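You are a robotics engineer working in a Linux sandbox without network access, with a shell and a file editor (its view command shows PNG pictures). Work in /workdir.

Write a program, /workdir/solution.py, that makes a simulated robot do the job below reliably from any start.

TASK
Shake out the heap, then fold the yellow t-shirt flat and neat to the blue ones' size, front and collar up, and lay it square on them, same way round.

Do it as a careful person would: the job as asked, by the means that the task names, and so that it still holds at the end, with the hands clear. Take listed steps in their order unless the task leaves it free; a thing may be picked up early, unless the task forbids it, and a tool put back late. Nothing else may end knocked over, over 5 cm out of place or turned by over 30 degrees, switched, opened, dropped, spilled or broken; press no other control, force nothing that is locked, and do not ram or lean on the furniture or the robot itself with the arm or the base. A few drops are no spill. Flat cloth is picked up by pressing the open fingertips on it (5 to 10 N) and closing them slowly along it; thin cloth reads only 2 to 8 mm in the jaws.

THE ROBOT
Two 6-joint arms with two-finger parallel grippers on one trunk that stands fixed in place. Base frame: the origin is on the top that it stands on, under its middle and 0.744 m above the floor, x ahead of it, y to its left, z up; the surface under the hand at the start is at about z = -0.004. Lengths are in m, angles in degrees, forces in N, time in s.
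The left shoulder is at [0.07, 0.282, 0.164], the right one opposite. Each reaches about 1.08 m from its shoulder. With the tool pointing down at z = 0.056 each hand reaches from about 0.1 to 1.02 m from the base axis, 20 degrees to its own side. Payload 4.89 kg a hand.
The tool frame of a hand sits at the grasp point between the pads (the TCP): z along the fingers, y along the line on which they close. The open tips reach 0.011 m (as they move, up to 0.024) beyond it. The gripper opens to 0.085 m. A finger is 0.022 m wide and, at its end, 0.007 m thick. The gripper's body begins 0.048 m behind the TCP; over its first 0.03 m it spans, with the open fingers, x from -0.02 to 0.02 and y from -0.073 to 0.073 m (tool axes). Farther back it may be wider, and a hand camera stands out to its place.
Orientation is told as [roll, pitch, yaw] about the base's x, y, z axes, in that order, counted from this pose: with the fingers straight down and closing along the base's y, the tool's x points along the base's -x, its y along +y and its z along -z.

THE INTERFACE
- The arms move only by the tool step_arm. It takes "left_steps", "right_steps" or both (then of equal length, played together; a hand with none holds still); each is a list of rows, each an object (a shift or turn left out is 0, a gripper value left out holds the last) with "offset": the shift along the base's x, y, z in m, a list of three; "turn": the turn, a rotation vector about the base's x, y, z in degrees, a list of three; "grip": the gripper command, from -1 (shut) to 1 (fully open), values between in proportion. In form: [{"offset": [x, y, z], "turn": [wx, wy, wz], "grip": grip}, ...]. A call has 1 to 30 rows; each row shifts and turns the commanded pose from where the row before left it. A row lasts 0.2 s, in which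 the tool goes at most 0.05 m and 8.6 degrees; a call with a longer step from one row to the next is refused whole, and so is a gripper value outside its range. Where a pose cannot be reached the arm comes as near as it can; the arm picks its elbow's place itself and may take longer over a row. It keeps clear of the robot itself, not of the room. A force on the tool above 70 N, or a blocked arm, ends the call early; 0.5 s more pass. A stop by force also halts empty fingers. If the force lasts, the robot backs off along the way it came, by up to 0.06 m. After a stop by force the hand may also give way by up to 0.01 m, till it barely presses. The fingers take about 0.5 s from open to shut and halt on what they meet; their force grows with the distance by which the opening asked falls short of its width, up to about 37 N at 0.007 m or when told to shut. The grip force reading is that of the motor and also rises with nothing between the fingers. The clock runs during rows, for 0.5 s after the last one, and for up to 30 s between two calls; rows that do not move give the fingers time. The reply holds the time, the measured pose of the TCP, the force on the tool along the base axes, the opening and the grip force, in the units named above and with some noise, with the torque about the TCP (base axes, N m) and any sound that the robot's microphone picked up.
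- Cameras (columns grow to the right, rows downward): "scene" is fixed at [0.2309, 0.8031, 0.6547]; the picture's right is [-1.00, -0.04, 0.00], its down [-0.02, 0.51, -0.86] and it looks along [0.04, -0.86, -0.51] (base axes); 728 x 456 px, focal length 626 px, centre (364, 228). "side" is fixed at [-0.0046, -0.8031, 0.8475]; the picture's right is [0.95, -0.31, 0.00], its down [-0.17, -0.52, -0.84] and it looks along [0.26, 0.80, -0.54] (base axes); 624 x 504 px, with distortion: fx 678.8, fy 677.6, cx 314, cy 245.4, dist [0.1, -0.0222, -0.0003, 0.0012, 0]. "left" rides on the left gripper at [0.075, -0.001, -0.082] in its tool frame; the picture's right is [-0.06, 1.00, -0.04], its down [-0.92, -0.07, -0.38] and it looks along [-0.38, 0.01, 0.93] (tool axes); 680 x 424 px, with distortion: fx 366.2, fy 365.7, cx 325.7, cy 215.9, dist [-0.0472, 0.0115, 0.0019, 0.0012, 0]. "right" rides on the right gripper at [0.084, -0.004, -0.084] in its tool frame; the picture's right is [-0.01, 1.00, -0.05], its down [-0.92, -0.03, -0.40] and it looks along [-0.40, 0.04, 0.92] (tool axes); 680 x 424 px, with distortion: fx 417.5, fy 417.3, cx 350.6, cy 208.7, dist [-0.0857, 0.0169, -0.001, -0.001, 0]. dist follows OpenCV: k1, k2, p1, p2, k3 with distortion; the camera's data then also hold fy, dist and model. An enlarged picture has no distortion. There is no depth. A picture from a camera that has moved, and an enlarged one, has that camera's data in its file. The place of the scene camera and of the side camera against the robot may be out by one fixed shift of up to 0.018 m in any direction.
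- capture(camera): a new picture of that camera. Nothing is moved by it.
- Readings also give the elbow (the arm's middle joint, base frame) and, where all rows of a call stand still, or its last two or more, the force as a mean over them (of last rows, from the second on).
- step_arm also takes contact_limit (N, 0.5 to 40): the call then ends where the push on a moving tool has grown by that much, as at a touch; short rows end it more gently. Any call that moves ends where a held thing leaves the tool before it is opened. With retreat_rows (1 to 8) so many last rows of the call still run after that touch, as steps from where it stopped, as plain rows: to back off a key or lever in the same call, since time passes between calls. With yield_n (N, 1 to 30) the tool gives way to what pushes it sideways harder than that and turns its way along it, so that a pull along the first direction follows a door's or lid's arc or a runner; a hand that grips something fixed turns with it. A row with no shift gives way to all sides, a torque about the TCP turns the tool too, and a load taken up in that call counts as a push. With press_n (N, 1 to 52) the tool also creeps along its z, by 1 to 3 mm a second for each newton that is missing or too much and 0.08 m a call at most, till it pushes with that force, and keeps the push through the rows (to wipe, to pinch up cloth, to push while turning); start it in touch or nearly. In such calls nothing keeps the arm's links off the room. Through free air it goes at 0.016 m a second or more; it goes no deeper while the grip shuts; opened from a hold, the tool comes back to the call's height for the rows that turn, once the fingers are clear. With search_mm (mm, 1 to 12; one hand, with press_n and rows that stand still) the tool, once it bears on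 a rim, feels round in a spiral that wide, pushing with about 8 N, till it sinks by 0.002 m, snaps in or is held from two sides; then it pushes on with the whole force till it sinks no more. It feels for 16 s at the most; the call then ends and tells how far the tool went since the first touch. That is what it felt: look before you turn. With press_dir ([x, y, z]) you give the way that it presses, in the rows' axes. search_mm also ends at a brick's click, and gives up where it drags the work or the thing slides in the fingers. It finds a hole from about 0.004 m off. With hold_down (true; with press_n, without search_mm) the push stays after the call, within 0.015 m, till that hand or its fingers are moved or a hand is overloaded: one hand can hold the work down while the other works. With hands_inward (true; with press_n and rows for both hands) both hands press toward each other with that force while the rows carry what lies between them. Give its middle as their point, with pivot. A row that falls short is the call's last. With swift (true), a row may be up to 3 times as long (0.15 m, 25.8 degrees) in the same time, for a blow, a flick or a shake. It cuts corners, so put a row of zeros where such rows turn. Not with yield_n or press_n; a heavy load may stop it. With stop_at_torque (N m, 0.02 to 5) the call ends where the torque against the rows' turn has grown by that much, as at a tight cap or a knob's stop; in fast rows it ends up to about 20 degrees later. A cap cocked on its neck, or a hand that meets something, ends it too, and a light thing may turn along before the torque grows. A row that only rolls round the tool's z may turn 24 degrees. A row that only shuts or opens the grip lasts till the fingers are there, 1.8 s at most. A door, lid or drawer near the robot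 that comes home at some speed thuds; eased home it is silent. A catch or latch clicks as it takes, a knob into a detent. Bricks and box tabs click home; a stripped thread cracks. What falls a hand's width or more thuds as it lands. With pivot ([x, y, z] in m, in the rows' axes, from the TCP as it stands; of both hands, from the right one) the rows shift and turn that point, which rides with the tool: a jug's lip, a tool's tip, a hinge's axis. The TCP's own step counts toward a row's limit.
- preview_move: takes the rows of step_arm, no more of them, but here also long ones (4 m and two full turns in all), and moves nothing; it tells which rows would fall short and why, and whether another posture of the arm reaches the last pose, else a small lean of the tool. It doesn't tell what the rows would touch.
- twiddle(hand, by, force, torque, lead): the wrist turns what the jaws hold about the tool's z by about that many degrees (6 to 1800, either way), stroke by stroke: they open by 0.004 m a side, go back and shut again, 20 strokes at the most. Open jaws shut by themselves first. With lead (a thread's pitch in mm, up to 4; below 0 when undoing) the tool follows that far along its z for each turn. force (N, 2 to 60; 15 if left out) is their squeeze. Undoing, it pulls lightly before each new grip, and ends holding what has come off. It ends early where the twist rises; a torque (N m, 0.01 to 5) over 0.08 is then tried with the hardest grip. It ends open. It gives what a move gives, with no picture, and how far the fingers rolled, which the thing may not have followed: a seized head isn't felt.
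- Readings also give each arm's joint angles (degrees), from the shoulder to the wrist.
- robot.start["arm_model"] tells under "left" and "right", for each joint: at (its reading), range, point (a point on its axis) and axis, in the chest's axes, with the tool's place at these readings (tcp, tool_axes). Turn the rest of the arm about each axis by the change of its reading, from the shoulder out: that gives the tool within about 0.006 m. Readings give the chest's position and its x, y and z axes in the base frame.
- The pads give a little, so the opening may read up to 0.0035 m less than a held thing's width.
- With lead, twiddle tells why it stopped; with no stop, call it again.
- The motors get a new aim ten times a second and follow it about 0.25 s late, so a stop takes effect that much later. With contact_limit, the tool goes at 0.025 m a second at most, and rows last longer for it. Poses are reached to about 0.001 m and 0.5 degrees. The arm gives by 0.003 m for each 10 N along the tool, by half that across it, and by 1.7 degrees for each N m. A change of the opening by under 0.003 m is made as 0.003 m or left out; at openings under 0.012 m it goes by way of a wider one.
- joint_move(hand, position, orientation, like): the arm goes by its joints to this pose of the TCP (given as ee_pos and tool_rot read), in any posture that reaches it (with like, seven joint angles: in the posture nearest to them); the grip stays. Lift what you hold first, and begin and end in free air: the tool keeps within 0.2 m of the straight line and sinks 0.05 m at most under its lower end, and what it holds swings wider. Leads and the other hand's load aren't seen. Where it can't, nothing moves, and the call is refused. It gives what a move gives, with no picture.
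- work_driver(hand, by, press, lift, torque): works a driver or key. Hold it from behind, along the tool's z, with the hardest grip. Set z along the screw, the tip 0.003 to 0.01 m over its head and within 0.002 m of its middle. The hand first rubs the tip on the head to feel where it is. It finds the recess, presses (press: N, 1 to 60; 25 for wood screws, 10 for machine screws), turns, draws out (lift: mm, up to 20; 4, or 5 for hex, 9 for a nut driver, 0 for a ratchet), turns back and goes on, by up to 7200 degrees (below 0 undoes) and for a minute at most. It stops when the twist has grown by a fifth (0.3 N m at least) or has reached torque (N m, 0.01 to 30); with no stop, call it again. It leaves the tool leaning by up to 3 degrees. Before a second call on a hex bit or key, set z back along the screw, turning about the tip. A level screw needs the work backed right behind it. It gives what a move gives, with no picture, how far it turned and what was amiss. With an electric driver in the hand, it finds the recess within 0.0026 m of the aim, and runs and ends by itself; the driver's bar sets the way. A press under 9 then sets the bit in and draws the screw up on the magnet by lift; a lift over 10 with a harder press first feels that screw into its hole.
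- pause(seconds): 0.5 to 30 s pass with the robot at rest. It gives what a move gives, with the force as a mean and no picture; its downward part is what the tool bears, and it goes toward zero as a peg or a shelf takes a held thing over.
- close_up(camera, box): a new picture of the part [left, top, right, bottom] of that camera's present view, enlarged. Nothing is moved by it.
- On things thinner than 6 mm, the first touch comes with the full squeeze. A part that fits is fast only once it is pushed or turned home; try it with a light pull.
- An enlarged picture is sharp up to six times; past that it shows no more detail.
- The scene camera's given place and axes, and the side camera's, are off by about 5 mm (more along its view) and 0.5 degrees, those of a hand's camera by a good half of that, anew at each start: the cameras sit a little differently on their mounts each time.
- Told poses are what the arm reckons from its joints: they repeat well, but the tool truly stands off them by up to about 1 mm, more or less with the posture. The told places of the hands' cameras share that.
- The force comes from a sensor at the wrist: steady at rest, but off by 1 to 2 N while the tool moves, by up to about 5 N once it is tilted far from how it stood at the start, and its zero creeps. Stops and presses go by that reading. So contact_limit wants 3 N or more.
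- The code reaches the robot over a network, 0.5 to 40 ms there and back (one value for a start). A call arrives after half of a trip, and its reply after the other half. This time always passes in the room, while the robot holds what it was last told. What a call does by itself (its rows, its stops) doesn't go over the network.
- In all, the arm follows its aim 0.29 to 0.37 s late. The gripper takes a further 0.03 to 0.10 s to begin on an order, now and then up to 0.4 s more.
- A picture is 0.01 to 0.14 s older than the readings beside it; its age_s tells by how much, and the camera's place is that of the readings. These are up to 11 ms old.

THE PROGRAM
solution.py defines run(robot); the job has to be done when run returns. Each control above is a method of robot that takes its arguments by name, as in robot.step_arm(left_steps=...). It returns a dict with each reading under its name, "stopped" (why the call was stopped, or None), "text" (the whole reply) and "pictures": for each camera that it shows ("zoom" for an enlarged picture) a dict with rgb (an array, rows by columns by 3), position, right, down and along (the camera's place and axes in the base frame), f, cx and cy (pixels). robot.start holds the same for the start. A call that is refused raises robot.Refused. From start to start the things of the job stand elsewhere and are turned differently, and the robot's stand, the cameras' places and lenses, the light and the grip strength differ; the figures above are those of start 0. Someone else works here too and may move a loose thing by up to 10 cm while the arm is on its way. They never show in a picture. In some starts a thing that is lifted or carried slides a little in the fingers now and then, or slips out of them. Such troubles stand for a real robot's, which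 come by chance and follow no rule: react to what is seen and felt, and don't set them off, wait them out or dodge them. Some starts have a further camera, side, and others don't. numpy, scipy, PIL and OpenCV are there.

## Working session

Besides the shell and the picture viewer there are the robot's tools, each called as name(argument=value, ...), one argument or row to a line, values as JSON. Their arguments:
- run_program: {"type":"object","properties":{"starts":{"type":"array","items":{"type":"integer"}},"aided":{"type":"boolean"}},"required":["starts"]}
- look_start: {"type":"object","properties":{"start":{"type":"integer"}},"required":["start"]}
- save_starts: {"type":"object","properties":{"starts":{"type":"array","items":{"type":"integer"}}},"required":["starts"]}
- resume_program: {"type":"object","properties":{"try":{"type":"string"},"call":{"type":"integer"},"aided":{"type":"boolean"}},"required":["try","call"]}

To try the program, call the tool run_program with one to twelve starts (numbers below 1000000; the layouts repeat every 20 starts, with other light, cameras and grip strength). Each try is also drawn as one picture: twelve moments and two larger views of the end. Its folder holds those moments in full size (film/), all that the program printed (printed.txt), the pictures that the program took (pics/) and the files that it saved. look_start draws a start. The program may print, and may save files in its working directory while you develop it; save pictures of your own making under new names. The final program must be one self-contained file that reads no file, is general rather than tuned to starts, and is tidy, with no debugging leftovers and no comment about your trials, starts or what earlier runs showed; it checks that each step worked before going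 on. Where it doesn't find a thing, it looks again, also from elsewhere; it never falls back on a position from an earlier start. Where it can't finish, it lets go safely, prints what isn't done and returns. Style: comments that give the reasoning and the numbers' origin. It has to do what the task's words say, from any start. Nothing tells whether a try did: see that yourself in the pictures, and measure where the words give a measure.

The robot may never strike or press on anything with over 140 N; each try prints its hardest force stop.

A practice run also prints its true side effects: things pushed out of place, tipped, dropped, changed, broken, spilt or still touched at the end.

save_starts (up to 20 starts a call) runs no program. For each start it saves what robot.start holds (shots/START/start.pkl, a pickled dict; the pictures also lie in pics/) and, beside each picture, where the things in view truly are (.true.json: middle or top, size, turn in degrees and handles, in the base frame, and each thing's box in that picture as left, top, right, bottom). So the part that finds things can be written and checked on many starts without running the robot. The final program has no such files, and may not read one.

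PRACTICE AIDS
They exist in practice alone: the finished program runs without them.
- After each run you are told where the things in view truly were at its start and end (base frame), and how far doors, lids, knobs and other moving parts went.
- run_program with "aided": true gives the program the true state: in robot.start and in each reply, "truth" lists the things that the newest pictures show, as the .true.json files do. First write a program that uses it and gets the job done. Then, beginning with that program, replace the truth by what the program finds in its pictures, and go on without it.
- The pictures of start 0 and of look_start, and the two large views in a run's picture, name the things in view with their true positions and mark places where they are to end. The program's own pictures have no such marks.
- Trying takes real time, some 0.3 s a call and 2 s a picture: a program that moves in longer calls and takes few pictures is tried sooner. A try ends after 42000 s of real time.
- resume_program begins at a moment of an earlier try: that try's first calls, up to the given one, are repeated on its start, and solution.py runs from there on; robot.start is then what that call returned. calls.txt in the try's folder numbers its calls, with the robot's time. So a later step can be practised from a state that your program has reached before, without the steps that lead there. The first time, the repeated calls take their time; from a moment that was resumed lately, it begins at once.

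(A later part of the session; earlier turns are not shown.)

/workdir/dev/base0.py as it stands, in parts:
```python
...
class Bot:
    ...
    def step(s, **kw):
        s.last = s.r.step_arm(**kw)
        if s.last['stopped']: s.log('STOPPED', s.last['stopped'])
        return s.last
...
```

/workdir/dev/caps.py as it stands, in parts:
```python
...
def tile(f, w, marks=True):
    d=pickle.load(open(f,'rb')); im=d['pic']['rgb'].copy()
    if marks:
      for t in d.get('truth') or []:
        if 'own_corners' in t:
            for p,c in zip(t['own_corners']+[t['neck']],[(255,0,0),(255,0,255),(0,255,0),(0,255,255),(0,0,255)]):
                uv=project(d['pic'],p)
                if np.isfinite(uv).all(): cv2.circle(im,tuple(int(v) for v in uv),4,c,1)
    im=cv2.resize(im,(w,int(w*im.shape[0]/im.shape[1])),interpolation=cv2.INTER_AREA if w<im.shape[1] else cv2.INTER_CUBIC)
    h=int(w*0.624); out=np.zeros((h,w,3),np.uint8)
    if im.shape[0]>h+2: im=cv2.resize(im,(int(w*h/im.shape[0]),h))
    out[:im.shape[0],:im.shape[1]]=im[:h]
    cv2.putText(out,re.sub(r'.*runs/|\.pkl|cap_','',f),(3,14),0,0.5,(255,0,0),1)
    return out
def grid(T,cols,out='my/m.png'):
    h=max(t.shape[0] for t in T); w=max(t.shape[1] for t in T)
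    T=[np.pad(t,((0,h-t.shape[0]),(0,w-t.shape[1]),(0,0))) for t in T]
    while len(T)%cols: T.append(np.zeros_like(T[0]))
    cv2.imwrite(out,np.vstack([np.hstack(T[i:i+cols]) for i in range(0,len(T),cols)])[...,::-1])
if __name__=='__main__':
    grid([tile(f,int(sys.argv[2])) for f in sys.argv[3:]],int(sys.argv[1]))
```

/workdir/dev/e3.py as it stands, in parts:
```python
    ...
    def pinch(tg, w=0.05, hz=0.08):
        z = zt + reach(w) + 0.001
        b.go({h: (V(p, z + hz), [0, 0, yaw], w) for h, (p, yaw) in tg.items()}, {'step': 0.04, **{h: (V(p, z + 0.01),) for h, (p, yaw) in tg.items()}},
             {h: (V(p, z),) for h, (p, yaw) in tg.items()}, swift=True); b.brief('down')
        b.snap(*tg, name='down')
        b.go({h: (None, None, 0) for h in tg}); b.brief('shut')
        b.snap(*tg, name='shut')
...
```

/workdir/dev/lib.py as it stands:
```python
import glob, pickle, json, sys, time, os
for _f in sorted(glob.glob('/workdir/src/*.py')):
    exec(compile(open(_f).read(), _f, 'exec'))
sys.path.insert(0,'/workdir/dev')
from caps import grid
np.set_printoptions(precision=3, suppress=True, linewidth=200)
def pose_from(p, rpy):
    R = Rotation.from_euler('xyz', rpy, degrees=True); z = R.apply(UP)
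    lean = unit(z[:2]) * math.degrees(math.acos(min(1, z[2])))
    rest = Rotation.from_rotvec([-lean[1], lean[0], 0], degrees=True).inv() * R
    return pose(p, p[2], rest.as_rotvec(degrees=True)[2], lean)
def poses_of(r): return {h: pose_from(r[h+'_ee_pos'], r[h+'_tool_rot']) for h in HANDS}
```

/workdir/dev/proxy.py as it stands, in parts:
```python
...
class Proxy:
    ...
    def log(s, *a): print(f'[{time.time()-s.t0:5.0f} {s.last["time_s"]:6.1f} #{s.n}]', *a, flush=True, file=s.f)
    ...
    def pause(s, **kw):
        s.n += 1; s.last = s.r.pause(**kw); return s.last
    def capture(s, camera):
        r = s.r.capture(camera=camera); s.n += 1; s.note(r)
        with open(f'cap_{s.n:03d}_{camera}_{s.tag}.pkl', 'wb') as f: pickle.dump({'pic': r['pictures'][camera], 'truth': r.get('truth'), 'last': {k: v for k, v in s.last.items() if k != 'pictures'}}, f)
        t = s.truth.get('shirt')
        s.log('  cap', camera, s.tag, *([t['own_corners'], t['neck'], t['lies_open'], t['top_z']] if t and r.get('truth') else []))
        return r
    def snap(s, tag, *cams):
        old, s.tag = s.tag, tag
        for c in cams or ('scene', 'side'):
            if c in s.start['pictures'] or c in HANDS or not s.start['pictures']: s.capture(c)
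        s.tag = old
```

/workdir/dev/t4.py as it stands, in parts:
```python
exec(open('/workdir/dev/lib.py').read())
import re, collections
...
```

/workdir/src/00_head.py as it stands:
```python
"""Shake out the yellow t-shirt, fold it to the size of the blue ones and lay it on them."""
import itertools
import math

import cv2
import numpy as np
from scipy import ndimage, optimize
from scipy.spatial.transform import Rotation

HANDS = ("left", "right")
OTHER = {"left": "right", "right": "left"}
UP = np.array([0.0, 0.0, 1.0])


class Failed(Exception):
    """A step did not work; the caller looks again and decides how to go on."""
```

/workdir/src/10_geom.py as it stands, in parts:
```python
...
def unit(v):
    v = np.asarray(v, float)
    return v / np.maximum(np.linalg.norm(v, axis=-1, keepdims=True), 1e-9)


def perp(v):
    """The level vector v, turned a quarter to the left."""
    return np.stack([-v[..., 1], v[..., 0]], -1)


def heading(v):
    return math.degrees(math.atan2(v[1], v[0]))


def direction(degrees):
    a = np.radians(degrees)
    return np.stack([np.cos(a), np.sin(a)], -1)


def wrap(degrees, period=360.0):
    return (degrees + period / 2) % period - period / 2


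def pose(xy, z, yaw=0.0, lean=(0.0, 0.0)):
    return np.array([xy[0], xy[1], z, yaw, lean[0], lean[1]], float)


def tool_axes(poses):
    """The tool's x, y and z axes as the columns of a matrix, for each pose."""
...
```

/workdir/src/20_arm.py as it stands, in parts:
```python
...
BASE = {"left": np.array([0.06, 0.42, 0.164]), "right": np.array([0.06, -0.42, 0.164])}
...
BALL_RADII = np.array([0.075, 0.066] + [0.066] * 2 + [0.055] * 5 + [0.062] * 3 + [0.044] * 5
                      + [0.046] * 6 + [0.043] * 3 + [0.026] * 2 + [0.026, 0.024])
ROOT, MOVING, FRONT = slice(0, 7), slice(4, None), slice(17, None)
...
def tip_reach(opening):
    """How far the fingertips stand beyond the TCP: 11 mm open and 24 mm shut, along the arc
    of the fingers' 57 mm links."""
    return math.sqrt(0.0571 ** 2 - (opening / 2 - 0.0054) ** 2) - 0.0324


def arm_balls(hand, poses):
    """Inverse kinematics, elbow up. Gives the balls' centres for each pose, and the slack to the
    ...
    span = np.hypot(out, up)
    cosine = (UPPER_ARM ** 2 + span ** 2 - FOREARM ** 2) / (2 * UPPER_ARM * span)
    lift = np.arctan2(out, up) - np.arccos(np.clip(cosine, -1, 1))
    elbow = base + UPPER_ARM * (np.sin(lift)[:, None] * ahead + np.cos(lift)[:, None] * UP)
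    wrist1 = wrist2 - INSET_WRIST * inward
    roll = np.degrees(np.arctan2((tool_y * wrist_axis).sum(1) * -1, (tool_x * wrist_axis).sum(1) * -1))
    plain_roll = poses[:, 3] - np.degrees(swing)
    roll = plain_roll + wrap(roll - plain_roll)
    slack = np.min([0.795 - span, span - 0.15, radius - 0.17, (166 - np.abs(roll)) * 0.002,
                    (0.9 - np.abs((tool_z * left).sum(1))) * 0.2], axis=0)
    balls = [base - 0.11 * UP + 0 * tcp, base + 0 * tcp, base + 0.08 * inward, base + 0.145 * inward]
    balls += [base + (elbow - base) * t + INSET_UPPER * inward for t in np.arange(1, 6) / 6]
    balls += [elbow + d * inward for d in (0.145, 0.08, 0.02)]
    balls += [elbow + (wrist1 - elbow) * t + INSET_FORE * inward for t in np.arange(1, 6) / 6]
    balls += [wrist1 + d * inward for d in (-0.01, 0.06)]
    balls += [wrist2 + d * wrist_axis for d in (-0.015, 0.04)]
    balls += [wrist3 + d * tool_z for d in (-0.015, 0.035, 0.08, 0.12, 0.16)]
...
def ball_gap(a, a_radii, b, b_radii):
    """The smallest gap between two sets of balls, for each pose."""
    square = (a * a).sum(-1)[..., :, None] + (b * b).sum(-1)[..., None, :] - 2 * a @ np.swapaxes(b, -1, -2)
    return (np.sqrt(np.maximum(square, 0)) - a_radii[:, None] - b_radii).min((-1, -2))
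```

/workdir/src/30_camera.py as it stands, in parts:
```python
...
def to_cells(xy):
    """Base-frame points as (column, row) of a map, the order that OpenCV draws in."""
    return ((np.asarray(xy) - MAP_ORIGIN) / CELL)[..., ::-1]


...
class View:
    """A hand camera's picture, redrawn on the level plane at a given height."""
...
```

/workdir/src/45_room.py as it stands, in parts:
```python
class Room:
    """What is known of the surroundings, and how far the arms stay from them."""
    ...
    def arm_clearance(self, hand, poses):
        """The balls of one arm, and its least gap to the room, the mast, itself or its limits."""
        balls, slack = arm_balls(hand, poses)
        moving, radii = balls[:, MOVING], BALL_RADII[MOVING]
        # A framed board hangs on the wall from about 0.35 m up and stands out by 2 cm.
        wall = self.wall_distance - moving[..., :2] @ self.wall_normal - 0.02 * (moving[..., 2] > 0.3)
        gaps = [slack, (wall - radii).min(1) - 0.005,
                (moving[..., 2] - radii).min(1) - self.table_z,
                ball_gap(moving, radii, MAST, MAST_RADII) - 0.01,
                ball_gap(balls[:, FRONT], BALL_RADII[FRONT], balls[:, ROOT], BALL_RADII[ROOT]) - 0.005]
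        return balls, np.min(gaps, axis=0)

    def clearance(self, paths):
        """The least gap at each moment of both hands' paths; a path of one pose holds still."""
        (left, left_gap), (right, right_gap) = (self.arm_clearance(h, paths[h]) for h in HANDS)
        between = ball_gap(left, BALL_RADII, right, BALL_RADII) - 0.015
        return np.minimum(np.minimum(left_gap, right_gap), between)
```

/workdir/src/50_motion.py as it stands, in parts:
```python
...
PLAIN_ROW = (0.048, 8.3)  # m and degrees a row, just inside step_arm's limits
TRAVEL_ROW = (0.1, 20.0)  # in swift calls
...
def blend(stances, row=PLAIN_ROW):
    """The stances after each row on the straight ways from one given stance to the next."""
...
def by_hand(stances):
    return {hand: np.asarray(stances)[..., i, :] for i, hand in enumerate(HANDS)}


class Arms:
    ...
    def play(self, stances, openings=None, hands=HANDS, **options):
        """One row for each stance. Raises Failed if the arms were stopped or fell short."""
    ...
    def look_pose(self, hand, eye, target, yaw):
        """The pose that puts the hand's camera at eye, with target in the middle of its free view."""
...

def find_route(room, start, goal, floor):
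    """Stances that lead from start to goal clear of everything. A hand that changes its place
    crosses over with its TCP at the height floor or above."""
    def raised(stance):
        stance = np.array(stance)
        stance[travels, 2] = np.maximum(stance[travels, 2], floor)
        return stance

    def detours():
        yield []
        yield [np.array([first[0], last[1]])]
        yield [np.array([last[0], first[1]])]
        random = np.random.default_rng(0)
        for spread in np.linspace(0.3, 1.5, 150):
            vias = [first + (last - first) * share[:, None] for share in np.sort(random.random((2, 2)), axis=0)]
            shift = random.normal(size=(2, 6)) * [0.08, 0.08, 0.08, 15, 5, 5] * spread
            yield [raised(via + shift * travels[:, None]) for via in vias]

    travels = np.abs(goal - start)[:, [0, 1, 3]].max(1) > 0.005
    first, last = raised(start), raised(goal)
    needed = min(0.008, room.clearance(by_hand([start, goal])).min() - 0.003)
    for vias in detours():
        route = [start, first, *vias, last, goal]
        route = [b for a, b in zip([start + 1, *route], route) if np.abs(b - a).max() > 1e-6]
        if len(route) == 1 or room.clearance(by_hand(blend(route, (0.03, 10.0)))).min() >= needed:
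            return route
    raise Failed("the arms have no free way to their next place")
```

View /workdir/my/m.png

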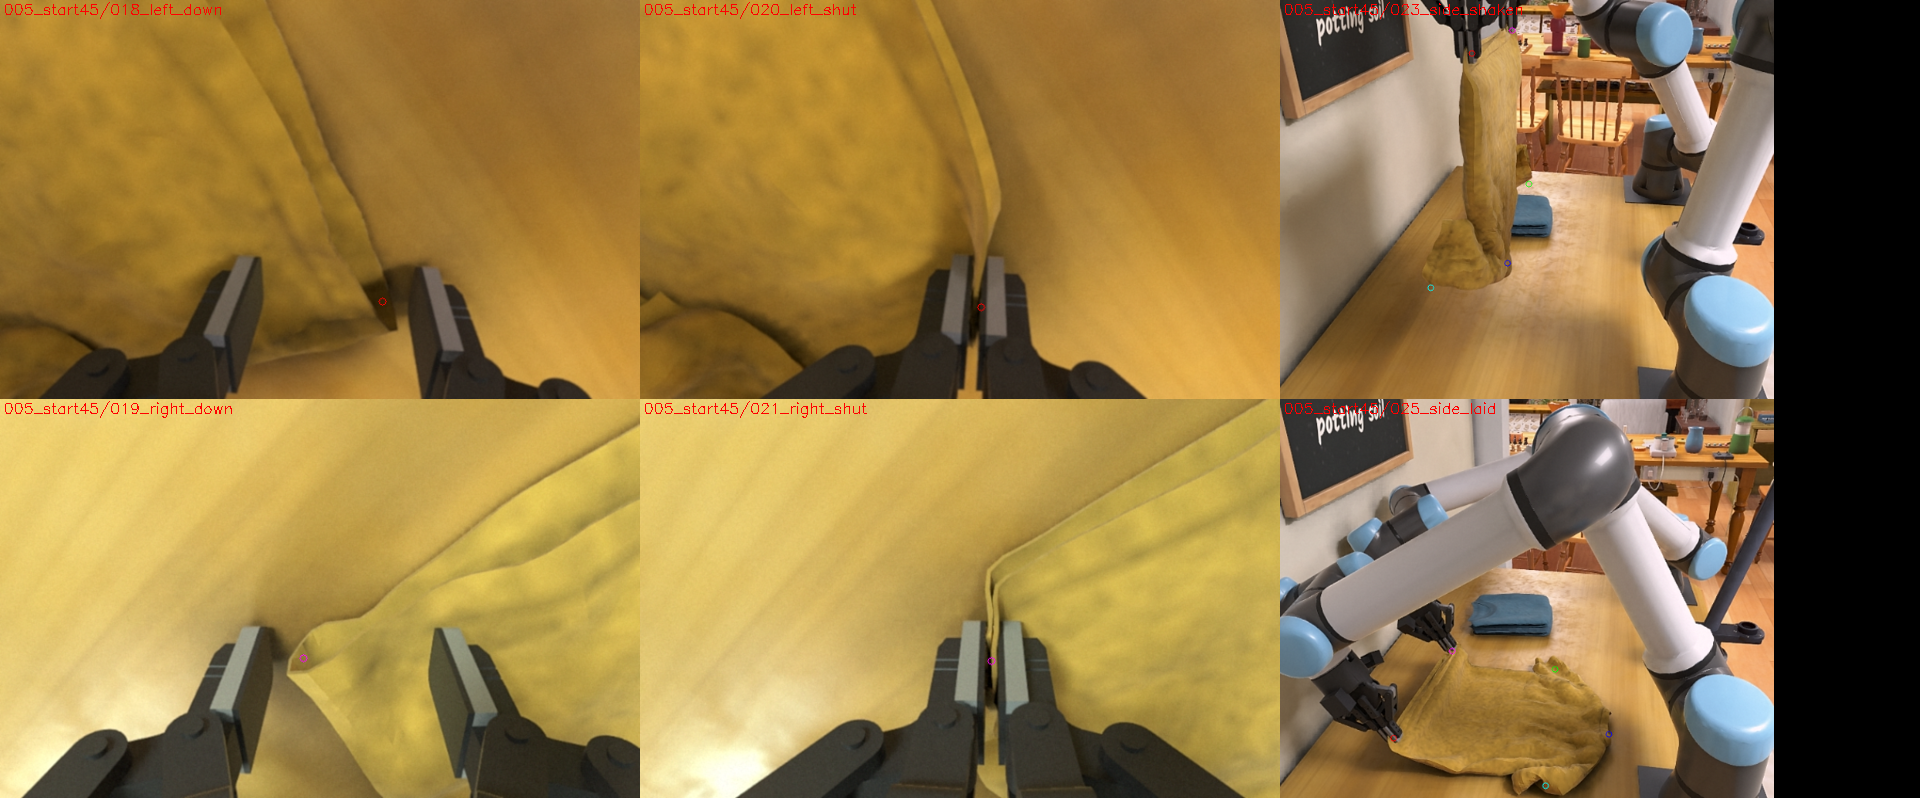

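```bash
cd /workdir && python3 - <<'EOF'
import re
p='src/45_room.py'; s=open(p).read()
s=s.replace("MAST_RADII) - 0.01,","MAST_RADII) - 0.015,").replace("BALL_RADII[ROOT]) - 0.005]","BALL_RADII[ROOT]) - 0.032]").replace("BALL_RADII) - 0.015\n        return np.min","BALL_RADII) - 0.018\n        return np.min")
open(p,'w').write(s)
p='src/20_arm.py'; s=open(p).read()
s=s.replace("0.795 - span","0.805 - span").replace("(166 - np.abs(roll))","(172 - np.abs(roll))").replace("radius - 0.17","radius - 0.16")
open(p,'w').write(s)
EOF
cat > src/55_plan.py <<'EOF'

# ---------------------------------------------------------------------------- planning a move with cloth
# A "track" lists the poses of one pair of fingertips during a move, beginning with the pinch.
# The planner picks the hand for each track, which way round it grips, and how much more it has
# to lean at each pose to stay clear.
EXTRA_LEANS = np.array([[0.0, 0.0]] + [size * direction(a) for size in (13, 26, 38) for a in range(0, 360, 45)])
LEAN_COSTS = (EXTRA_LEANS ** 2).sum(1) / 26 ** 2
MARGIN = 0.008  # kept at a track's poses, so that the ways between them are clear too
SHUT_REACH = tip_reach(0.0)


def from_tips(tips):
    """TCP poses that bring the shut fingertips, with their lowest corner, to these poses."""
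    poses = np.array(tips, float).reshape(-1, 6)
    axes = tool_axes(poses)
    poses[:, :3] -= SHUT_REACH * axes[..., 2]
    poses[:, 2] += 0.011 * np.abs(axes[:, 2, 0]) + 0.008 * np.abs(axes[:, 2, 1])
    return poses.reshape(np.shape(tips))


def ways_to_follow(room, hand, track, turns, pinches):
    """For each usable turn of the grip: the cost, pose and balls of every extra lean at every step."""
    tips = np.tile(track[None, :, None], (len(turns), 1, len(EXTRA_LEANS), 1))
    tips[..., 3] += np.array(turns)[:, None, None]
    ahead = direction(tips[..., 3])
    tips[..., 4:] += EXTRA_LEANS[:, :1] * ahead + EXTRA_LEANS[:, 1:] * perp(ahead)
    poses = from_tips(tips)
    balls, gaps = room.arm_clearance(hand, poses.reshape(-1, 6))
    costs = np.where(gaps.reshape(poses.shape[:3]) >= MARGIN, LEAN_COSTS, np.inf)
    costs[np.linalg.norm(poses[..., 4:], axis=-1) > 66] = np.inf
    if pinches:  # both fingers have to meet the table, so the hand may only lean sideways
        costs[:, 0] = np.where(np.abs(EXTRA_LEANS[:, 1]) < 1, 3 * costs[:, 0], np.inf)
    balls = balls.reshape(*poses.shape[:3], -1, 3)
    return [way for way in zip(costs, poses, balls) if np.isfinite(way[0].min(1).sum())]


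def pair_up(left, right):
    """The cheapest leans of two ways that keep the arms apart: (cost, stances), or None."""
    total, stances = 0.0, []
    for (left_cost, left_pose, left_balls), (right_cost, right_pose, right_balls) in zip(zip(*left), zip(*right)):
        costs = left_cost[:, None] + right_cost
        order = np.argsort(costs, axis=None)[:np.isfinite(costs).sum()]
        for batch in np.split(order, [1, 30, 150]):
            i, j = np.unravel_index(batch, costs.shape)
            clear = np.flatnonzero(arms_gap(left_balls[i], right_balls[j]) >= MARGIN)
            if len(clear):
                total += costs[i[clear[0]], j[clear[0]]]
                stances.append([left_pose[i[clear[0]]], right_pose[j[clear[0]]]])
                break
        else:
            return None
    return total, np.array(stances)


def resting_poses(room, hand, now):
    """Where an idle hand may wait, the nearest first."""
    poses = np.array([pose(BASE[hand][:2] + radius * direction(a), z, a) for radius in (0.3, 0.4, 0.5)
                      for a in range(-90, 91, 20) for z in (0.25, 0.4, 0.55)])
    poses = np.vstack([poses, now]) if now[2] > 0.15 else poses
    poses = poses[room.arm_clearance(hand, poses)[1] >= MARGIN]
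    return poses[np.argsort(np.linalg.norm(poses[:, :3] - now[:3], axis=1))]


def with_idle_hand(room, hand, poses, stance, gap=0.08):
    """Stances for one hand's poses, with the other hand waiting well out of the way; or None."""
    idle = OTHER[hand]
    way = blend([poses[0], *poses], (0.05, 15.0))
    balls = arm_balls(hand, way)[0]
    for rest in resting_poses(room, idle, by_hand(stance)[idle]):
        rest_balls = arm_balls(idle, rest)[0]
        over_cloth = np.linalg.norm(rest_balls[0, FRONT, None, :2] - way[:, :2], axis=-1).min() < 0.2
        if not over_cloth and arms_gap(balls, rest_balls).min() >= 0 and \
                ball_gap(balls, BALL_RADII, rest_balls[:, FRONT], BALL_RADII[FRONT]).min() >= gap:
            return np.array([[p if h == hand else rest for h in HANDS] for p in poses])
    return None


Plan = collections.namedtuple("Plan", "cost hands stances")


def plan_tracks(room, tracks, stance, holders=None, limit=np.inf):
    """The cheapest Plan under the limit, or None. With holders, these hands grip the cloth already."""
    best = None
    for hands in [holders] if holders else itertools.permutations(HANDS, len(tracks)):
        ways = {}
        for hand, track in zip(hands, np.array(tracks)):
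            if holders:
                turns = [180.0 * round((by_hand(stance)[hand][3] - track[0, 3]) / 180)]
            else:
                middle = 180.0 * math.floor((heading(track[0, :2] - BASE[hand][:2]) - track[:, 3].mean()) / 180)
                turns = [middle, middle + 180]
            ways[hand] = ways_to_follow(room, hand, track, turns, not holders)
        for chosen in itertools.product(*(ways[hand] for hand in HANDS if hand in ways)):
            cost = sum(way[0].min(1).sum() for way in chosen)
            if cost >= limit:
                continue
            if len(chosen) == 2:
                cost, stances = pair_up(*chosen) or (np.inf, None)
            else:
                costs, poses, _ = chosen[0]
                stances = with_idle_hand(room, hands[0], poses[np.arange(len(poses)), costs.argmin(1)], stance)
            if stances is not None and cost < limit and \
                    room.clearance(by_hand(blend([stances[0], *stances], (0.04, 12.0)))).min() >= 0:
                best, limit = Plan(cost, tuple(hands), stances), cost
    return best

EOF
python3 - <<'EOF'
p='/workdir/src/45_room.py'; s=open(p).read()
s=s.replace("""        between = ball_gap(left, BALL_RADII, right, BALL_RADII) - 0.018
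        return np.minimum(np.minimum(left_gap, right_gap), between)""","""        return np.minimum(np.minimum(left_gap, right_gap), arms_gap(left, right))""")
open(p,'w').write(s)
p='/workdir/src/20_arm.py'; s=open(p).read()
s=s.rstrip()+'''


def arms_gap(one, other):
    """The gap between both arms, less the 18 mm that the robot keeps by itself."""
    return ball_gap(one, BALL_RADII, other, BALL_RADII) - 0.018

'''
open(p,'w').write(s)
p='/workdir/src/00_head.py'; s=open(p).read()
s=s.replace("import itertools","import collections\nimport itertools")
open(p,'w').write(s)
EOF
cat src/45_room.py | tail -8; cat dev/t3.py | head -20; python3 - <<'EOF'
import json,glob
for i in range(20):
    T={}
    for f in glob.glob(f'/workdir/shots/{i}/pics/*.true.json')+glob.glob(f'/workdir/shots/{i}/*.true.json'):
        d=json.load(open(f))
        for t in (d if isinstance(d,list) else d.get('things',[])):
            T[(t['name'],t.get('top_z'))]=t
    for k,t in sorted(T.items()):
        if 'blue' in k[0] and k[1]>0.025: print(i,t['centre'],[c[:2] for c in t['corners']],t['top_z'])
EOF
```

```text
        return balls, np.min(gaps, axis=0)

    def clearance(self, paths):
        """The least gap at each moment of both hands' paths; a path of one pose holds still."""
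        (left, left_gap), (right, right_gap) = (self.arm_clearance(h, paths[h]) for h in HANDS)
        return np.minimum(np.minimum(left_gap, right_gap), arms_gap(left, right))


from lib import *
T=[]
for i in range(20):
    d=pickle.load(open(f'shots/{i}/start.pkl','rb')); P=poses_of(d)
    t=time.time()
    vs=[View(d['pictures'][h],h,P,-0.003) for h in HANDS]
    n,dist,L=find_table_edge(vs,np.arange(-50,50,0.5))
    b,s=arm_balls('left',P['left'])
    print(i,round(heading(n),1),round(dist,3),round(L,2),[ (round(heading(a),1),round(float(b),3)) for a,b,c in (find_table_edge([v],np.arange(-50,50,0.5)) for v in vs)], 'hands',[round(float(dist-P[h][:2]@n),2) for h in HANDS], b[0,11]-d['left_elbow'],s,round(time.time()-t,2))
    if i<4:
        for v in vs:
            im=v.picture['rgb'].copy(); m=hidden_by_robot(v.picture,v.hand,P); im[m&~grow(m,-1)]=(255,0,0); T.append(cv2.resize(im,None,fx=.7,fy=.7))
grid(T,4)
0 [0.311, -0.333, 0.026] [[0.373, -0.446], [0.42, -0.266], [0.217, -0.238], [0.182, -0.373]] 0.036
1 [0.368, -0.078, 0.024] [[0.389, -0.205], [0.493, -0.051], [0.312, 0.042], [0.233, -0.073]] 0.035
2 [0.467, -0.372, 0.028] [[0.493, -0.498], [0.591, -0.341], [0.406, -0.254], [0.332, -0.372]] 0.038
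3 [0.411, -0.348, 0.024] [[0.507, -0.434], [0.491, -0.248], [0.291, -0.29], [0.303, -0.429]] 0.034
4 [0.289, -0.276, 0.022] [[0.194, -0.371], [0.397, -0.347], [0.355, -0.165], [0.163, -0.236]] 0.033
5 [0.476, -0.171, 0.027] [[0.372, -0.257], [0.576, -0.253], [0.553, -0.068], [0.354, -0.118]] 0.037
6 [0.392, -0.256, 0.03] [[0.347, -0.383], [0.52, -0.273], [0.404, -0.128], [0.26, -0.273]] 0.04
7 [0.372, -0.418, 0.025] [[0.443, -0.525], [0.475, -0.341], [0.271, -0.331], [0.247, -0.469]] 0.036
8 [0.44, -0.317, 0.022] [[0.438, -0.451], [0.566, -0.292], [0.409, -0.192], [0.321, -0.376]] 0.032
9 [0.405, -0.255, 0.024] [[0.313, -0.353], [0.515, -0.324], [0.468, -0.144], [0.278, -0.218]] 0.035
10 [0.365, -0.433, 0.03] [[0.411, -0.553], [0.482, -0.381], [0.285, -0.326], [0.232, -0.455]] 0.04
11 [0.544, -0.222, 0.025] [[0.605, -0.335], [0.653, -0.155], [0.451, -0.127], [0.415, -0.262]] 0.035
12 [0.441, -0.254, 0.026] [[0.488, -0.374], [0.558, -0.201], [0.361, -0.148], [0.308, -0.277]] 0.036
14 [0.326, -0.214, 0.023] [[0.236, -0.306], [0.422, -0.299], [0.39, -0.097], [0.25, -0.102]] 0.034
15 [0.438, -0.263, 0.029] [[0.44, -0.398], [0.564, -0.235], [0.404, -0.139], [0.321, -0.326]] 0.039
17 [0.322, -0.343, 0.027] [[0.372, -0.462], [0.438, -0.287], [0.239, -0.239], [0.19, -0.37]] 0.038
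18 [0.311, -0.188, 0.026] [[0.397, -0.285], [0.403, -0.098], [0.199, -0.117], [0.195, -0.256]] 0.036
19 [0.239, -0.193, 0.02] [[0.299, -0.307], [0.349, -0.127], [0.147, -0.096], [0.11, -0.231]] 0.031
```

```bash
cd /workdir && cat > dev/maps.py <<'EOF'
exec(open('/workdir/dev/lib.py').read())
import re
def load_view(f, z=0.0):
    d=pickle.load(open(f,'rb')); hand='left' if '_left_' in f else 'right'
    return View(d['pic'],hand,poses_of(d['last']),z), d
def maptile(f, box=(0.1,0.75,-0.1,0.6), s=2, z=0.0):
    v,d=load_view(f,z)
    im=v.rgb.copy(); im[~v.seen]//=2
    (c0,r0),(c1,r1)=np.round(to_cells([[box[0],box[2]],[box[1],box[3]]])).astype(int)
    im=cv2.resize(im[r0:r1,c0:c1],None,fx=s,fy=s,interpolation=cv2.INTER_CUBIC)
    P=lambda p: tuple(np.round((to_cells(p[:2])-[c0,r0]+0.5)*s-0.5).astype(int).tolist())
    for x in np.arange(-0.3,1,0.1):
        for y in np.arange(-0.9,0.9,0.1): cv2.drawMarker(im,P([x,y]),(255,255,255),cv2.MARKER_CROSS,5)
        cv2.putText(im,f'{x:.1f}',(0,P([x,0])[1]+4),0,0.4,(0,0,0))
    for y in np.arange(-0.9,0.9,0.1): cv2.putText(im,f'{y:.1f}',(P([0,y])[0]-10,im.shape[0]-3),0,0.4,(0,0,0))
    for t in d.get('truth') or []:
        if 'own_corners' in t:
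            for p,c in zip(t['own_corners']+[t['neck']],[(255,0,0),(255,0,255),(0,255,0),(0,255,255),(0,0,255)]): cv2.circle(im,P(p),4,c,1)
    cv2.putText(im,re.sub(r'.*runs/|\.pkl|cap_','',f),(30,14),0,0.5,(255,0,0),1)
    return im
if __name__=='__main__':
    box=[float(x) for x in sys.argv[3].split(',')]
    grid([maptile(f,box,float(sys.argv[2])) for f in sys.argv[4:]],int(sys.argv[1]))
EOF
python3 dev/maps.py 2 2 0.1,0.75,-0.1,0.6 runs/005_start45/cap_026*; grep -i "touch\|zt" runs/005_start45/log.txt | head -3 | cut -c1-250
```

```text
(no output)
```

View /workdir/my/m.png

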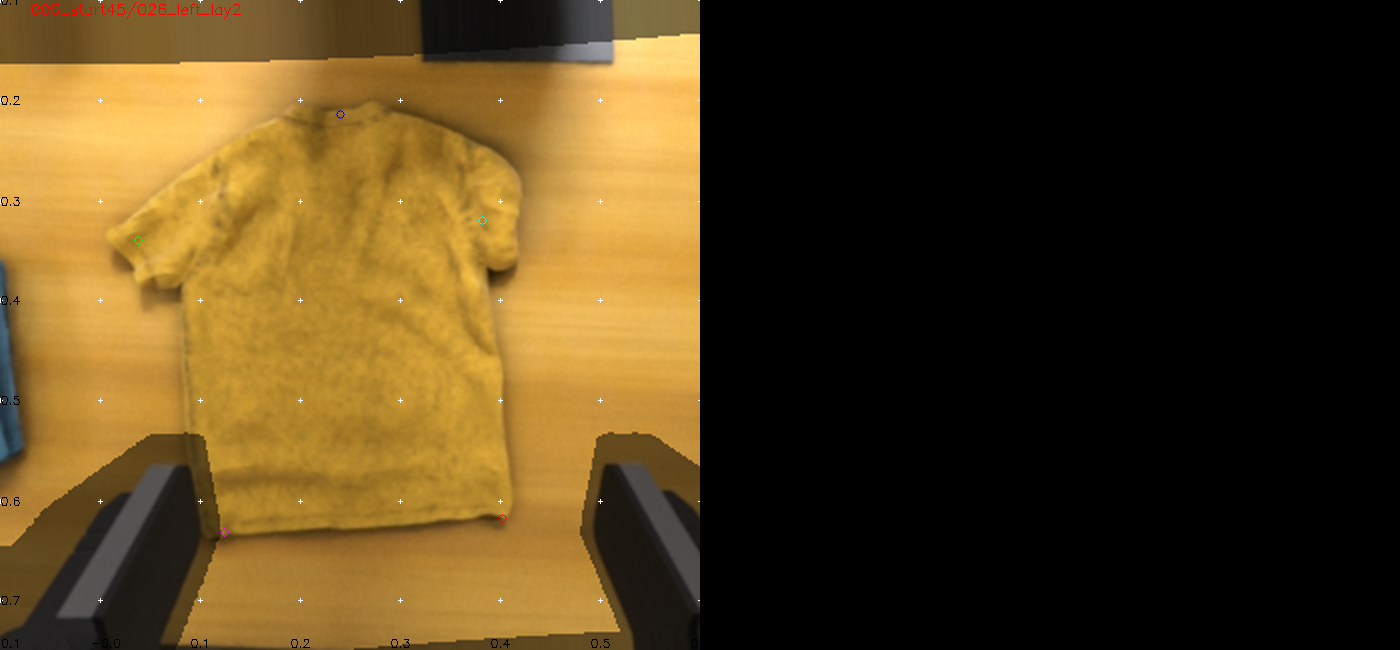

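```bash
cd /workdir && head -12 runs/005_start45/log.txt | cut -c1-200; cat > src/60_hands.py <<'EOF'

# ---------------------------------------------------------------------------- handling cloth

def backed_off(stance, hands, back, up=0.0):
    """The stance with these hands drawn back along their fingers, and raised."""
    stance = np.array(stance)
    for i, hand in enumerate(HANDS):
        if hand in hands:
            stance[i, :3] += up * UP - back * tool_axes(stance[i])[:, 2]
    return stance


class Hands(Arms):
    """The moves that all steps are made of."""

    room = None

    def travel(self, goal, floor=0.16, openings=None):
        route = find_route(self.room, self.stance, goal, self.room.table_z + floor)
        # Swift rows cut corners, so each corner is given twice, which makes a row of rest.
        self.play(blend([route[0], *np.repeat(route[1:-1], 2, 0), route[-1]], TRAVEL_ROW), openings, swift=True)

    def follow(self, stances, row=PLAIN_ROW, openings=None):
        swift = {"swift": True} if row[0] > PLAIN_ROW[0] or row[1] > PLAIN_ROW[1] else {}
        self.play(blend([self.stance, *stances], row), openings, **swift)

    def set_fingers(self, hands, opening):
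        self.play([self.stance], {hand: opening for hand in hands})

    def pinch(self, plan, opening=0.05, floor=0.12):
        at = plan.stances[0]
        self.travel(backed_off(at, plan.hands, 0.0, 0.055), floor, {hand: opening for hand in plan.hands})
        self.play([backed_off(at, plan.hands, 0.0, up) for up in (0.025, 0.008, 0.0)])
        self.set_fingers(plan.hands, 0.0)

    def let_go(self, hands, opening=0.025, back=0.04):
        self.set_fingers(hands, opening)
        self.follow([backed_off(self.stance, hands, back), backed_off(self.stance, hands, back, 0.04)])

EOF
cat > dev/e5.py <<'EOF'
def fold_track(edge, out, point, inward, z0, inset=0.01, land=0.014, lean=45, close=None):
    """edge: point on the cloth's rim; out: closing direction; the fold passes through point, inward is its normal."""
    edge = np.array(edge); d = (point - edge) @ inward; foot = edge + d * inward
    grip = edge - inset * out
    foot = grip + ((point - grip) @ inward) * inward
    r = d - 0.018; yaw = heading(out) - 90; end_yaw = yaw + wrap(heading(-inward) - heading(out))
    T = [pose(grip, z0 - 0.002, yaw)]
    for s, z, l, k in ((-0.6, 0.55, 0, 0.3), (0.1, 0.75, 0.35, 0.7), (0.7, 0.4, 0.8, 1), (1 - 0.008 / r, 0, 1, 1)):
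        T.append(pose(foot + s * r * inward, z0 + land + z * r, yaw + (end_yaw - yaw) * k * 0, l * lean * inward))
    return np.array(T)
def look_at(b, robot, target, tag):
    c = []
    for h in HANDS:
        for z in (0.62, 0.54):
            for dx, dy in itertools.product((-0.15, 0, 0.15), repeat=2):
                c.append((math.hypot(dx, dy) + 0.7 - z, h, b.look_pose(h, np.array([target[0] + dx, target[1] + dy, z]), np.array(target), heading(b.room.wall_normal))))
    for _, h, p in sorted(c, key=lambda a: a[0]):
        if b.room.arm_clearance(h, p)[1][0] > 0.01:
            s = with_idle_hand(b.room, h, [p], b.stance, 0.15)
            if s is not None: break
    b.travel(s[0], 0.12, {h: 0.085}); robot.snap(tag, h)
def setup(robot):
    robot = Proxy(robot); st = pickle.load(open('/workdir/shots/5/start.pkl', 'rb'))
    robot.last = robot.pause(seconds=0.5); robot.start = dict(robot.last, pictures={h: robot.capture(h)['pictures'][h] for h in HANDS}); robot.start['pictures'].update(scene=1, side=1)
    b = Hands(robot); b.room = Room(direction(-2.5), 0.739); b.room.table_z = ZT
    return robot, b
ZT = -0.0035
A0, A1 = np.array([0.205, 0.238]), np.array([0.627, 0.259]); U = unit(A1 - A0); N = perp(U); W = 0.088
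def side_tracks(side):
    pt = A0 + side * W * N; inward = -side * N
    if side < 0: return [fold_track([0.615, 0.102], -inward, pt, inward, ZT), fold_track([0.345, 0.012], -inward, pt, inward, ZT)]
    return [fold_track([0.59, 0.41], -inward, pt, inward, ZT), fold_track([0.32, 0.418], -inward, pt, inward, ZT)]
def half_tracks():
    pt = (A0 + A1) / 2
    return [fold_track(A0 + s * 0.07 * N + 0.015 * U, -U, pt, U, ZT, land=0.03) for s in (1, -1)]
def run(robot):
    robot, b = setup(robot)
    for tag, tr in (('r', side_tracks(-1)), ('l', side_tracks(1)), ('h', half_tracks())):
        plan = plan_tracks(b.room, tr, b.stance); robot.log(tag, plan)
        b.pinch(plan); robot.snap(tag + 'shut', 'left', 'right')
        b.follow(plan.stances[1:], (0.035, 8.3)); robot.snap(tag + 'over', 'left', 'right', 'side')
        b.let_go(plan.hands)
        look_at(b, robot, (0.42, 0.25), tag + 'done')
    robot.snap('end', 'side', 'scene')
EOF
cat > dev/t5.py <<'EOF'
exec(open('/workdir/dev/lib.py').read()); exec(open('dev/e5.py').read())
room=Room(direction(-2.5),0.739); room.table_z=ZT
st=np.array([[0.46,0.3,0.46,0,0,0],[0.46,-0.1,0.46,0,0,0]])
for tr in (side_tracks(-1),side_tracks(1),half_tracks()):
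    t=time.time(); p=plan_tracks(room,tr,st); print(time.time()-t, p and (p.cost,p.hands)); 
    if p: print(p.stances.reshape(-1,12)); print(len(find_route(room,st,backed_off(p.stances[0],HANDS,0,0.055),0.12)))
EOF
python3 dev/t5.py
```

```text
[    3    2.1] snap 2 survey ([[0.243, 0.142, 0.005], [0.267, 0.132, -0.002], [0.322, 0.056, -0.002], [0.262, 0.252, -0.002]], [0.321, 0.161, -0.002], 0.22, 0.097)
[    7    7.2] table -0.003501902141140021
[   73   13.0] shut l: p[0.276, 0.149, 0.0798] r[-0.1, 0.1, 0.0] F[-0.1, -0.3, 0.6] o0.0043 r: p[0.4594, -0.1, 0.4593] r[0.0, 23.8, 0.0] F[0.4, 0.4, 0.5] o0.085
[  193   20.1] snap 4 top ([[0.368, 0.255, 0.036], [0.441, 0.286, 0.025], [0.482, 0.236, 0.048], [0.329, 0.17, 0.002]], [0.473, 0.258, 0.02], 0.34, 0.08)
[  202   22.5] down l: p[0.3347, 0.1803, 0.0198] r[0.0, 0.1, 0.0] F[-1.5, -0.2, 4.5] o0.0507 r: p[0.4594, -0.1004, 0.4592] r[0.0, 23.8, 0.0] F[-0.1, 0.5, 0.2] o0.085
[  203   22.5] snap 5 down ([[0.368, 0.255, 0.036], [0.441, 0.286, 0.025], [0.482, 0.236, 0.048], [0.329, 0.17, 0.002]], [0.473, 0.258, 0.02], 0.34, 0.08)
[  247   24.9] RESYNC left [0.33469748 0.18056119 0.01872878] [0.33532 0.18054 0.02229] time_s: 24.9
left_ee_pos: [0.3352, 0.1806, 0.0231]
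left_tool_rot: [-0.1, -0.1, 0.2]
left_ft_force: [-0.4, 0.2, 2.7]
left_mean force: [-1.67, 1.22, 12.29]
left_torque: [0.02, -0.03, 0.02]
0.012894630432128906 (np.float64(2.5), ('left', 'right'))
[[ 0.615  0.112  0.019  2.849  0.     0.     0.345  0.022  0.019  2.849  0.     0.   ]
 [ 0.613  0.14   0.063  2.849  0.     0.     0.342  0.081  0.105  2.849  0.     0.   ]
 [ 0.611  0.182  0.074  2.849 -0.783 15.731  0.337  0.176  0.131  2.849 -0.783 15.731]
 [ 0.609  0.215  0.056  2.849 -1.143 22.972  0.333  0.255  0.087  2.849 -1.143 22.972]
 [ 0.609  0.22   0.036  2.849 -0.944 18.977  0.332  0.283  0.036  2.849 -0.944 18.977]]
3
0.008888483047485352 (np.float64(0.0), ('left', 'right'))
[[  0.59    0.4     0.019   2.849   0.      0.      0.32    0.408   0.019   2.849   0.      0.   ]
 [  0.592   0.373   0.061   2.849   0.      0.      0.322   0.373   0.072   2.849   0.      0.   ]
 [  0.594   0.334   0.071   2.849   0.783 -15.731   0.325   0.319   0.087   2.849   0.783 -15.731]
 [  0.596   0.298   0.054   2.849   1.789 -35.956   0.327   0.27    0.062   2.849   1.789 -35.956]
 [  0.596   0.29    0.033   2.849   2.237 -44.944   0.328   0.255   0.033   2.849   2.237 -44.944]]Traceback (most recent call last):
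  File "/workdir/dev/t5.py", line 6, in <module>
    if p: print(p.stances.reshape(-1,12)); print(len(find_route(room,st,backed_off(p.stances[0],HANDS,0,0.055),0.12)))
                                                     ~~~~~~~~~~^^^^^^^^^^^^^^^^^^^^^^^^^^^^^^^^^^^^^^^^^^^^^^^^^^^^^
  File "/workdir/src/50_motion.py", line 126, in find_route
    raise Failed("the arms have no free way to their next place")
Failed: the arms have no free way to their next place
```

```bash
cd /workdir && python3 - <<'EOF'
p='/workdir/src/50_motion.py'; s=open(p).read()
i=s.index("def find_route")
s=s[:i]+'''def find_route(room, start, goal, floor):
    """Stances that lead from start to goal clear of everything. A hand that changes its place
    crosses over with its TCP at the height floor or above, if it has room to rise."""
    travels = np.abs(goal - start)[:, [0, 1, 3]].max(1) > 0.005
    needed = min(0.004, room.clearance(by_hand([start, goal])).min() - 0.002)

    def free(a, b):
        return room.clearance(by_hand(blend([a, b], (0.025, 8.0)))).min() >= needed

    def raised(stance):
        high = np.array(stance)
        high[travels, 2] = np.maximum(high[travels, 2], floor)
        return high

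    # Two trees of ways grow at random from both ends until a straight move joins them.
    trees = [[[raised(end) if free(end, raised(end)) else end]] for end in (start, goal)]
    random = np.random.default_rng(0)
    way = [trees[0][0][0], trees[1][0][0]]
    way = way if free(*way) else None
    for attempt in range(1500):
        if way:
            break
        tree, other_tree = trees[attempt % 2], trees[1 - attempt % 2]
        branch = tree[random.integers(len(tree)) * (random.random() < 0.7)]
        shift = (other_tree[0][0] - branch[-1]) * random.choice([0, 0, 0.3, 0.6, 1], (2, 1))
        shift += random.normal(size=(2, 6)) * [0.1, 0.1, 0.1, 20, 6, 6] * min(1, attempt / 60) * random.random((2, 1))
        stance = branch[-1] + shift
        stance[:, 2] = np.maximum(stance[:, 2], floor)
        if free(branch[-1], stance):
            tree.append(branch + [stance])
            nearest = sorted(other_tree, key=lambda other: len(blend([stance, other[-1]])))[:2]
            way = next((tree[-1] + other[::-1] for other in [other_tree[0], *nearest] if free(stance, other[-1])), None)
            way = way and way[::-1 if attempt % 2 else 1]
    if not way:
        raise Failed("the arms have no free way to their next place")
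    route, i = [start, way[0]], 0
    while i < len(way) - 1:
        i = next(j for j in range(len(way) - 1, i, -1) if j == i + 1 or free(way[i], way[j]))
        route.append(way[i])
    return [start] + [b for a, b in zip(route, route[1:] + [goal]) if np.abs(b - a).max() > 1e-6]

'''
open(p,'w').write(s)
p='/workdir/src/55_plan.py'; s=open(p).read()
s=s.replace("costs[:, 0] = np.where(np.abs(EXTRA_LEANS[:, 1]) < 1, 3 * costs[:, 0], np.inf)","costs[:, :2] = np.where(np.abs(EXTRA_LEANS[:, 1]) < 1, 2 * costs[:, :2], np.inf)")
s=s.replace("during a move, beginning with the pinch.","during a move: over the cloth, the pinch,\n# the way with the cloth, where it is let go, and where the hand draws back to.")
open(p,'w').write(s)
p='/workdir/src/60_hands.py'; s=open(p).read()
i=s.index("    def pinch")
s=s[:i]+'''    def pinch(self, plan, opening=0.05, floor=0.11):
        above, at = plan.stances[:2]
        self.travel(above, floor, {hand: opening for hand in plan.hands})
        self.follow([backed_off(at, plan.hands, 0.0, up) for up in (0.025, 0.008, 0.0)])
        self.set_fingers(plan.hands, 0.0)

    def let_go(self, plan, opening=0.025):
        self.set_fingers(plan.hands, opening)
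        self.follow(plan.stances[-1:])

'''
open(p,'w').write(s)
p='/workdir/dev/e5.py'; s=open(p).read()
s=s.replace("T = [pose(grip, z0 - 0.002, yaw)]","T = [pose(grip, z0 + 0.06, yaw), pose(grip, z0 - 0.002, yaw)]")
s=s.replace("    return np.array(T)","    T.append(T[-1] + pose(0.03 * inward, 0.045))\n    return np.array(T)")
s=s.replace("plan.stances[1:]","plan.stances[2:-1]").replace("b.let_go(plan.hands)","b.let_go(plan)")
open(p,'w').write(s)
EOF
sed -i 's/backed_off(p.stances\[0\],HANDS,0,0.055),0.12)))/p.stances[0],0.12)),time.time()-t)/' dev/t5.py; python3 dev/t5.py
```

```text
0.016419410705566406 (np.float64(4.886094674556213), ('right', 'left'))
[[  0.345   0.022   0.081   2.849   0.      0.      0.615   0.112   0.081 182.849   0.      0.   ]
 [  0.345   0.022   0.019   2.849   0.      0.      0.615   0.112   0.019 182.849   0.      0.   ]
 [  0.342   0.081   0.105   2.849   0.      0.      0.613   0.14    0.063 182.849   0.      0.   ]
 [  0.337   0.176   0.131   2.849  -0.783  15.731   0.611   0.182   0.074 182.849  -0.783  15.731]
 [  0.338   0.26    0.087   2.849  11.195  36.602   0.61    0.209   0.056 182.849  -0.497   9.988]
 [  0.336   0.292   0.035   2.849  10.747  45.591   0.602   0.223   0.038 182.849 -19.685  25.669]
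 [  0.335   0.322   0.08    2.849  10.747  45.591   0.597   0.249   0.083 182.849 -27.738  16.772]]
3 0.019708633422851562
0.010298967361450195 None
0.013926506042480469 None
```

```bash
cd /workdir && cat > dev/t6.py <<'EOF'
exec(open('/workdir/dev/lib.py').read()); exec(open('dev/e5.py').read())
room=Room(direction(-2.5),0.739); room.table_z=ZT
st=np.array([[0.46,0.3,0.46,0,0,0],[0.46,-0.1,0.46,0,0,0]])
half=np.array([[0,0.045],[0.04,0.125],[0.115,0.24],[0.175,0.2],[0.16,0.155],[0.425,0.15]])
poly=np.vstack([half,half[::-1]*[1,-1]])
def ops(a,u):
    n=perp(u); P=lambda s,t: a+s*u+t*n; out=[]
    for sd in (1,-1):
        out.append([fold_track(P(0.405,sd*0.15),sd*n,P(0,sd*W),-sd*n,ZT),fold_track(P(0.125,sd*0.235),sd*n,P(0,sd*W),-sd*n,ZT)])
    out.append([fold_track(P(0.015,s*0.072),-u,P(0.212,0),u,ZT,land=0.03) for s in (1,-1)])
    return out
res=[];t=time.time();k=0
for x,y,th in itertools.product(np.arange(0.3,0.6,0.04),np.arange(0.1,0.5,0.04),range(0,360,15)):
    u=direction(th); a=np.array([x,y])-0.212*u; Q=a+poly[:,:1]*u+poly[:,1:]*perp(u)
    if Q[:,0].min()<0.14 or (Q@room.wall_normal).max()>0.72 or Q[:,1].min()<-0.04 or Q[:,1].max()>0.6: continue
    c=[];k+=1
    for tr in ops(a,u):
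        p=plan_tracks(room,tr,st); c.append(p.cost if p else 99)
    res.append((sum(c),x,y,th,c))
print(k,time.time()-t)
for r in sorted(res)[:25]: print(np.array(r[:4]),np.array(r[4]))
print([(np.array([r[4][i] for r in res])<99).mean() for i in range(3)])
EOF
python3 dev/t6.py
```

```text
325 10.797112941741943
[  4.25   0.46   0.18 195.  ] [0.5  1.   2.75]
[ 11.75   0.46   0.22 285.  ] [1.25 0.75 9.75]
[ 15.908   0.46    0.22  300.   ] [ 1.     1.25  13.658]
[ 16.18   0.42   0.18 345.  ] [ 0.5   0.5  15.18]
[ 16.544   0.42    0.18  195.   ] [ 1.    12.794  2.75 ]
[ 18.044   0.42    0.22  285.   ] [ 2.25   0.5   15.294]
[ 21.044   0.42    0.22  195.   ] [ 2.25  13.544  5.25 ]
[23.544  0.38   0.22   0.   ] [ 4.     3.75  15.794]
[ 99.25   0.38   0.18 345.  ] [ 0.    0.25 99.  ]
[ 99.25   0.38   0.22 315.  ] [ 0.    0.25 99.  ]
[ 99.25   0.38   0.22 330.  ] [ 0.    0.25 99.  ]
[99.25  0.42  0.18 75.  ] [ 0.    0.25 99.  ]
[ 99.25   0.42   0.22 315.  ] [ 0.    0.25 99.  ]
[99.25  0.46  0.18 75.  ] [ 0.25  0.   99.  ]
[ 99.25   0.5    0.18 195.  ] [ 0.25  0.   99.  ]
[ 99.75   0.38   0.26 315.  ] [ 0.5   0.25 99.  ]
[100.     0.5    0.22 195.  ] [ 0.5  0.5 99. ]
[100.5    0.42   0.22 300.  ] [ 0.75  0.75 99.  ]
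[100.5    0.5    0.22 165.  ] [ 1.5  0.  99. ]
[100.5    0.5    0.22 180.  ] [ 0.5  1.  99. ]
[100.75   0.38   0.26 330.  ] [ 0.5   1.25 99.  ]
[100.75   0.42   0.22 330.  ] [ 0.5   1.25 99.  ]
[100.75   0.46   0.22  75.  ] [ 1.25  0.5  99.  ]
[100.75   0.5    0.26 195.  ] [ 0.75  1.   99.  ]
[101.     0.42   0.26 315.  ] [ 0.75  1.25 99.  ]
[np.float64(0.5384615384615384), np.float64(0.5446153846153846), np.float64(0.036923076923076927)]
```

```bash
cd /workdir && cat > dev/t7.py <<'EOF'
exec(open('/workdir/dev/t6.py').read().split('res=[]')[0])
for x,y,th in ((0.42,0.18,0),(0.46,0.2,180),(0.44,0.2,90),(0.44,0.2,270)):
    u=direction(th); a=np.array([x,y])-0.212*u; tr=ops(a,u)[2]
    for hands in itertools.permutations(HANDS):
        ways={}
        for hand,track in zip(hands,tr):
            middle = 180.0 * math.floor((heading(track[0, :2] - BASE[hand][:2]) - track[:, 3].mean()) / 180)
            ways[hand]=ways_to_follow(room,hand,track,[middle,middle+180],True)
        print(x,y,th,hands,[[w[0].min(1) for w in ways[h]] for h in HANDS])
        for l,r in itertools.product(ways['left'],ways['right']):
            p=pair_up(l,r)
            print('    ',p and (p[0],room.clearance(by_hand(blend([p[1][0],*p[1]],(0.04,12)))).min()))
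EOF
python3 dev/t7.py
```

```text
0.42 0.18 0 ('left', 'right') [[array([0.   , 0.5  , 0.   , 0.   , 0.25 , 1.   , 2.136]), array([0.   , 0.5  , 0.   , 0.   , 0.25 , 1.   , 2.136])], [array([0.   , 0.   , 0.   , 0.   , 0.25 , 2.136, 2.136]), array([0.   , 0.   , 0.   , 0.   , 0.25 , 2.136, 2.136])]]
     None
     None
     None
     None
0.42 0.18 0 ('right', 'left') [[array([0.   , 0.   , 0.   , 0.   , 0.25 , 1.   , 2.136]), array([0.   , 0.   , 0.   , 0.   , 0.25 , 1.   , 2.136])], []]
0.46 0.2 180 ('left', 'right') [[array([0., 0., 0., 0., 0., 0., 0.]), array([0., 0., 0., 0., 0., 0., 0.])], [array([0.5, 0.5, 0. , 0. , 0. , 0. , 0. ]), array([0.5, 0.5, 0. , 0. , 0. , 0. , 0. ])]]
     None
     None
     None
     None
0.46 0.2 180 ('right', 'left') [[array([0.   , 0.   , 0.   , 0.   , 0.25 , 2.136, 2.136]), array([0.   , 0.   , 0.   , 0.   , 0.25 , 2.136, 2.136])], [array([0.  , 0.  , 0.  , 0.  , 0.  , 0.25, 0.25]), array([0.  , 0.  , 0.  , 0.  , 0.  , 0.25, 0.25])]]
     None
     None
     None
     None
0.44 0.2 90 ('left', 'right') [[array([0., 0., 0., 0., 0., 0., 0.])], []]
0.44 0.2 90 ('right', 'left') [[array([0., 0., 0., 0., 0., 0., 0.])], []]
0.44 0.2 270 ('left', 'right') [[array([0., 0., 0., 0., 0., 0., 0.])], [array([0., 0., 0., 0., 0., 0., 0.]), array([0., 0., 0., 0., 0., 0., 0.])]]
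     (np.float64(9.75), np.float64(-0.003732784498375972))
     None
0.44 0.2 270 ('right', 'left') [[array([0., 0., 0., 0., 0., 0., 0.])], [array([2. , 0.5, 0. , 0. , 0. , 0. , 0. ]), array([2. , 0.5, 0. , 0. , 0. , 0. , 0. ])]]
     None
     None
```

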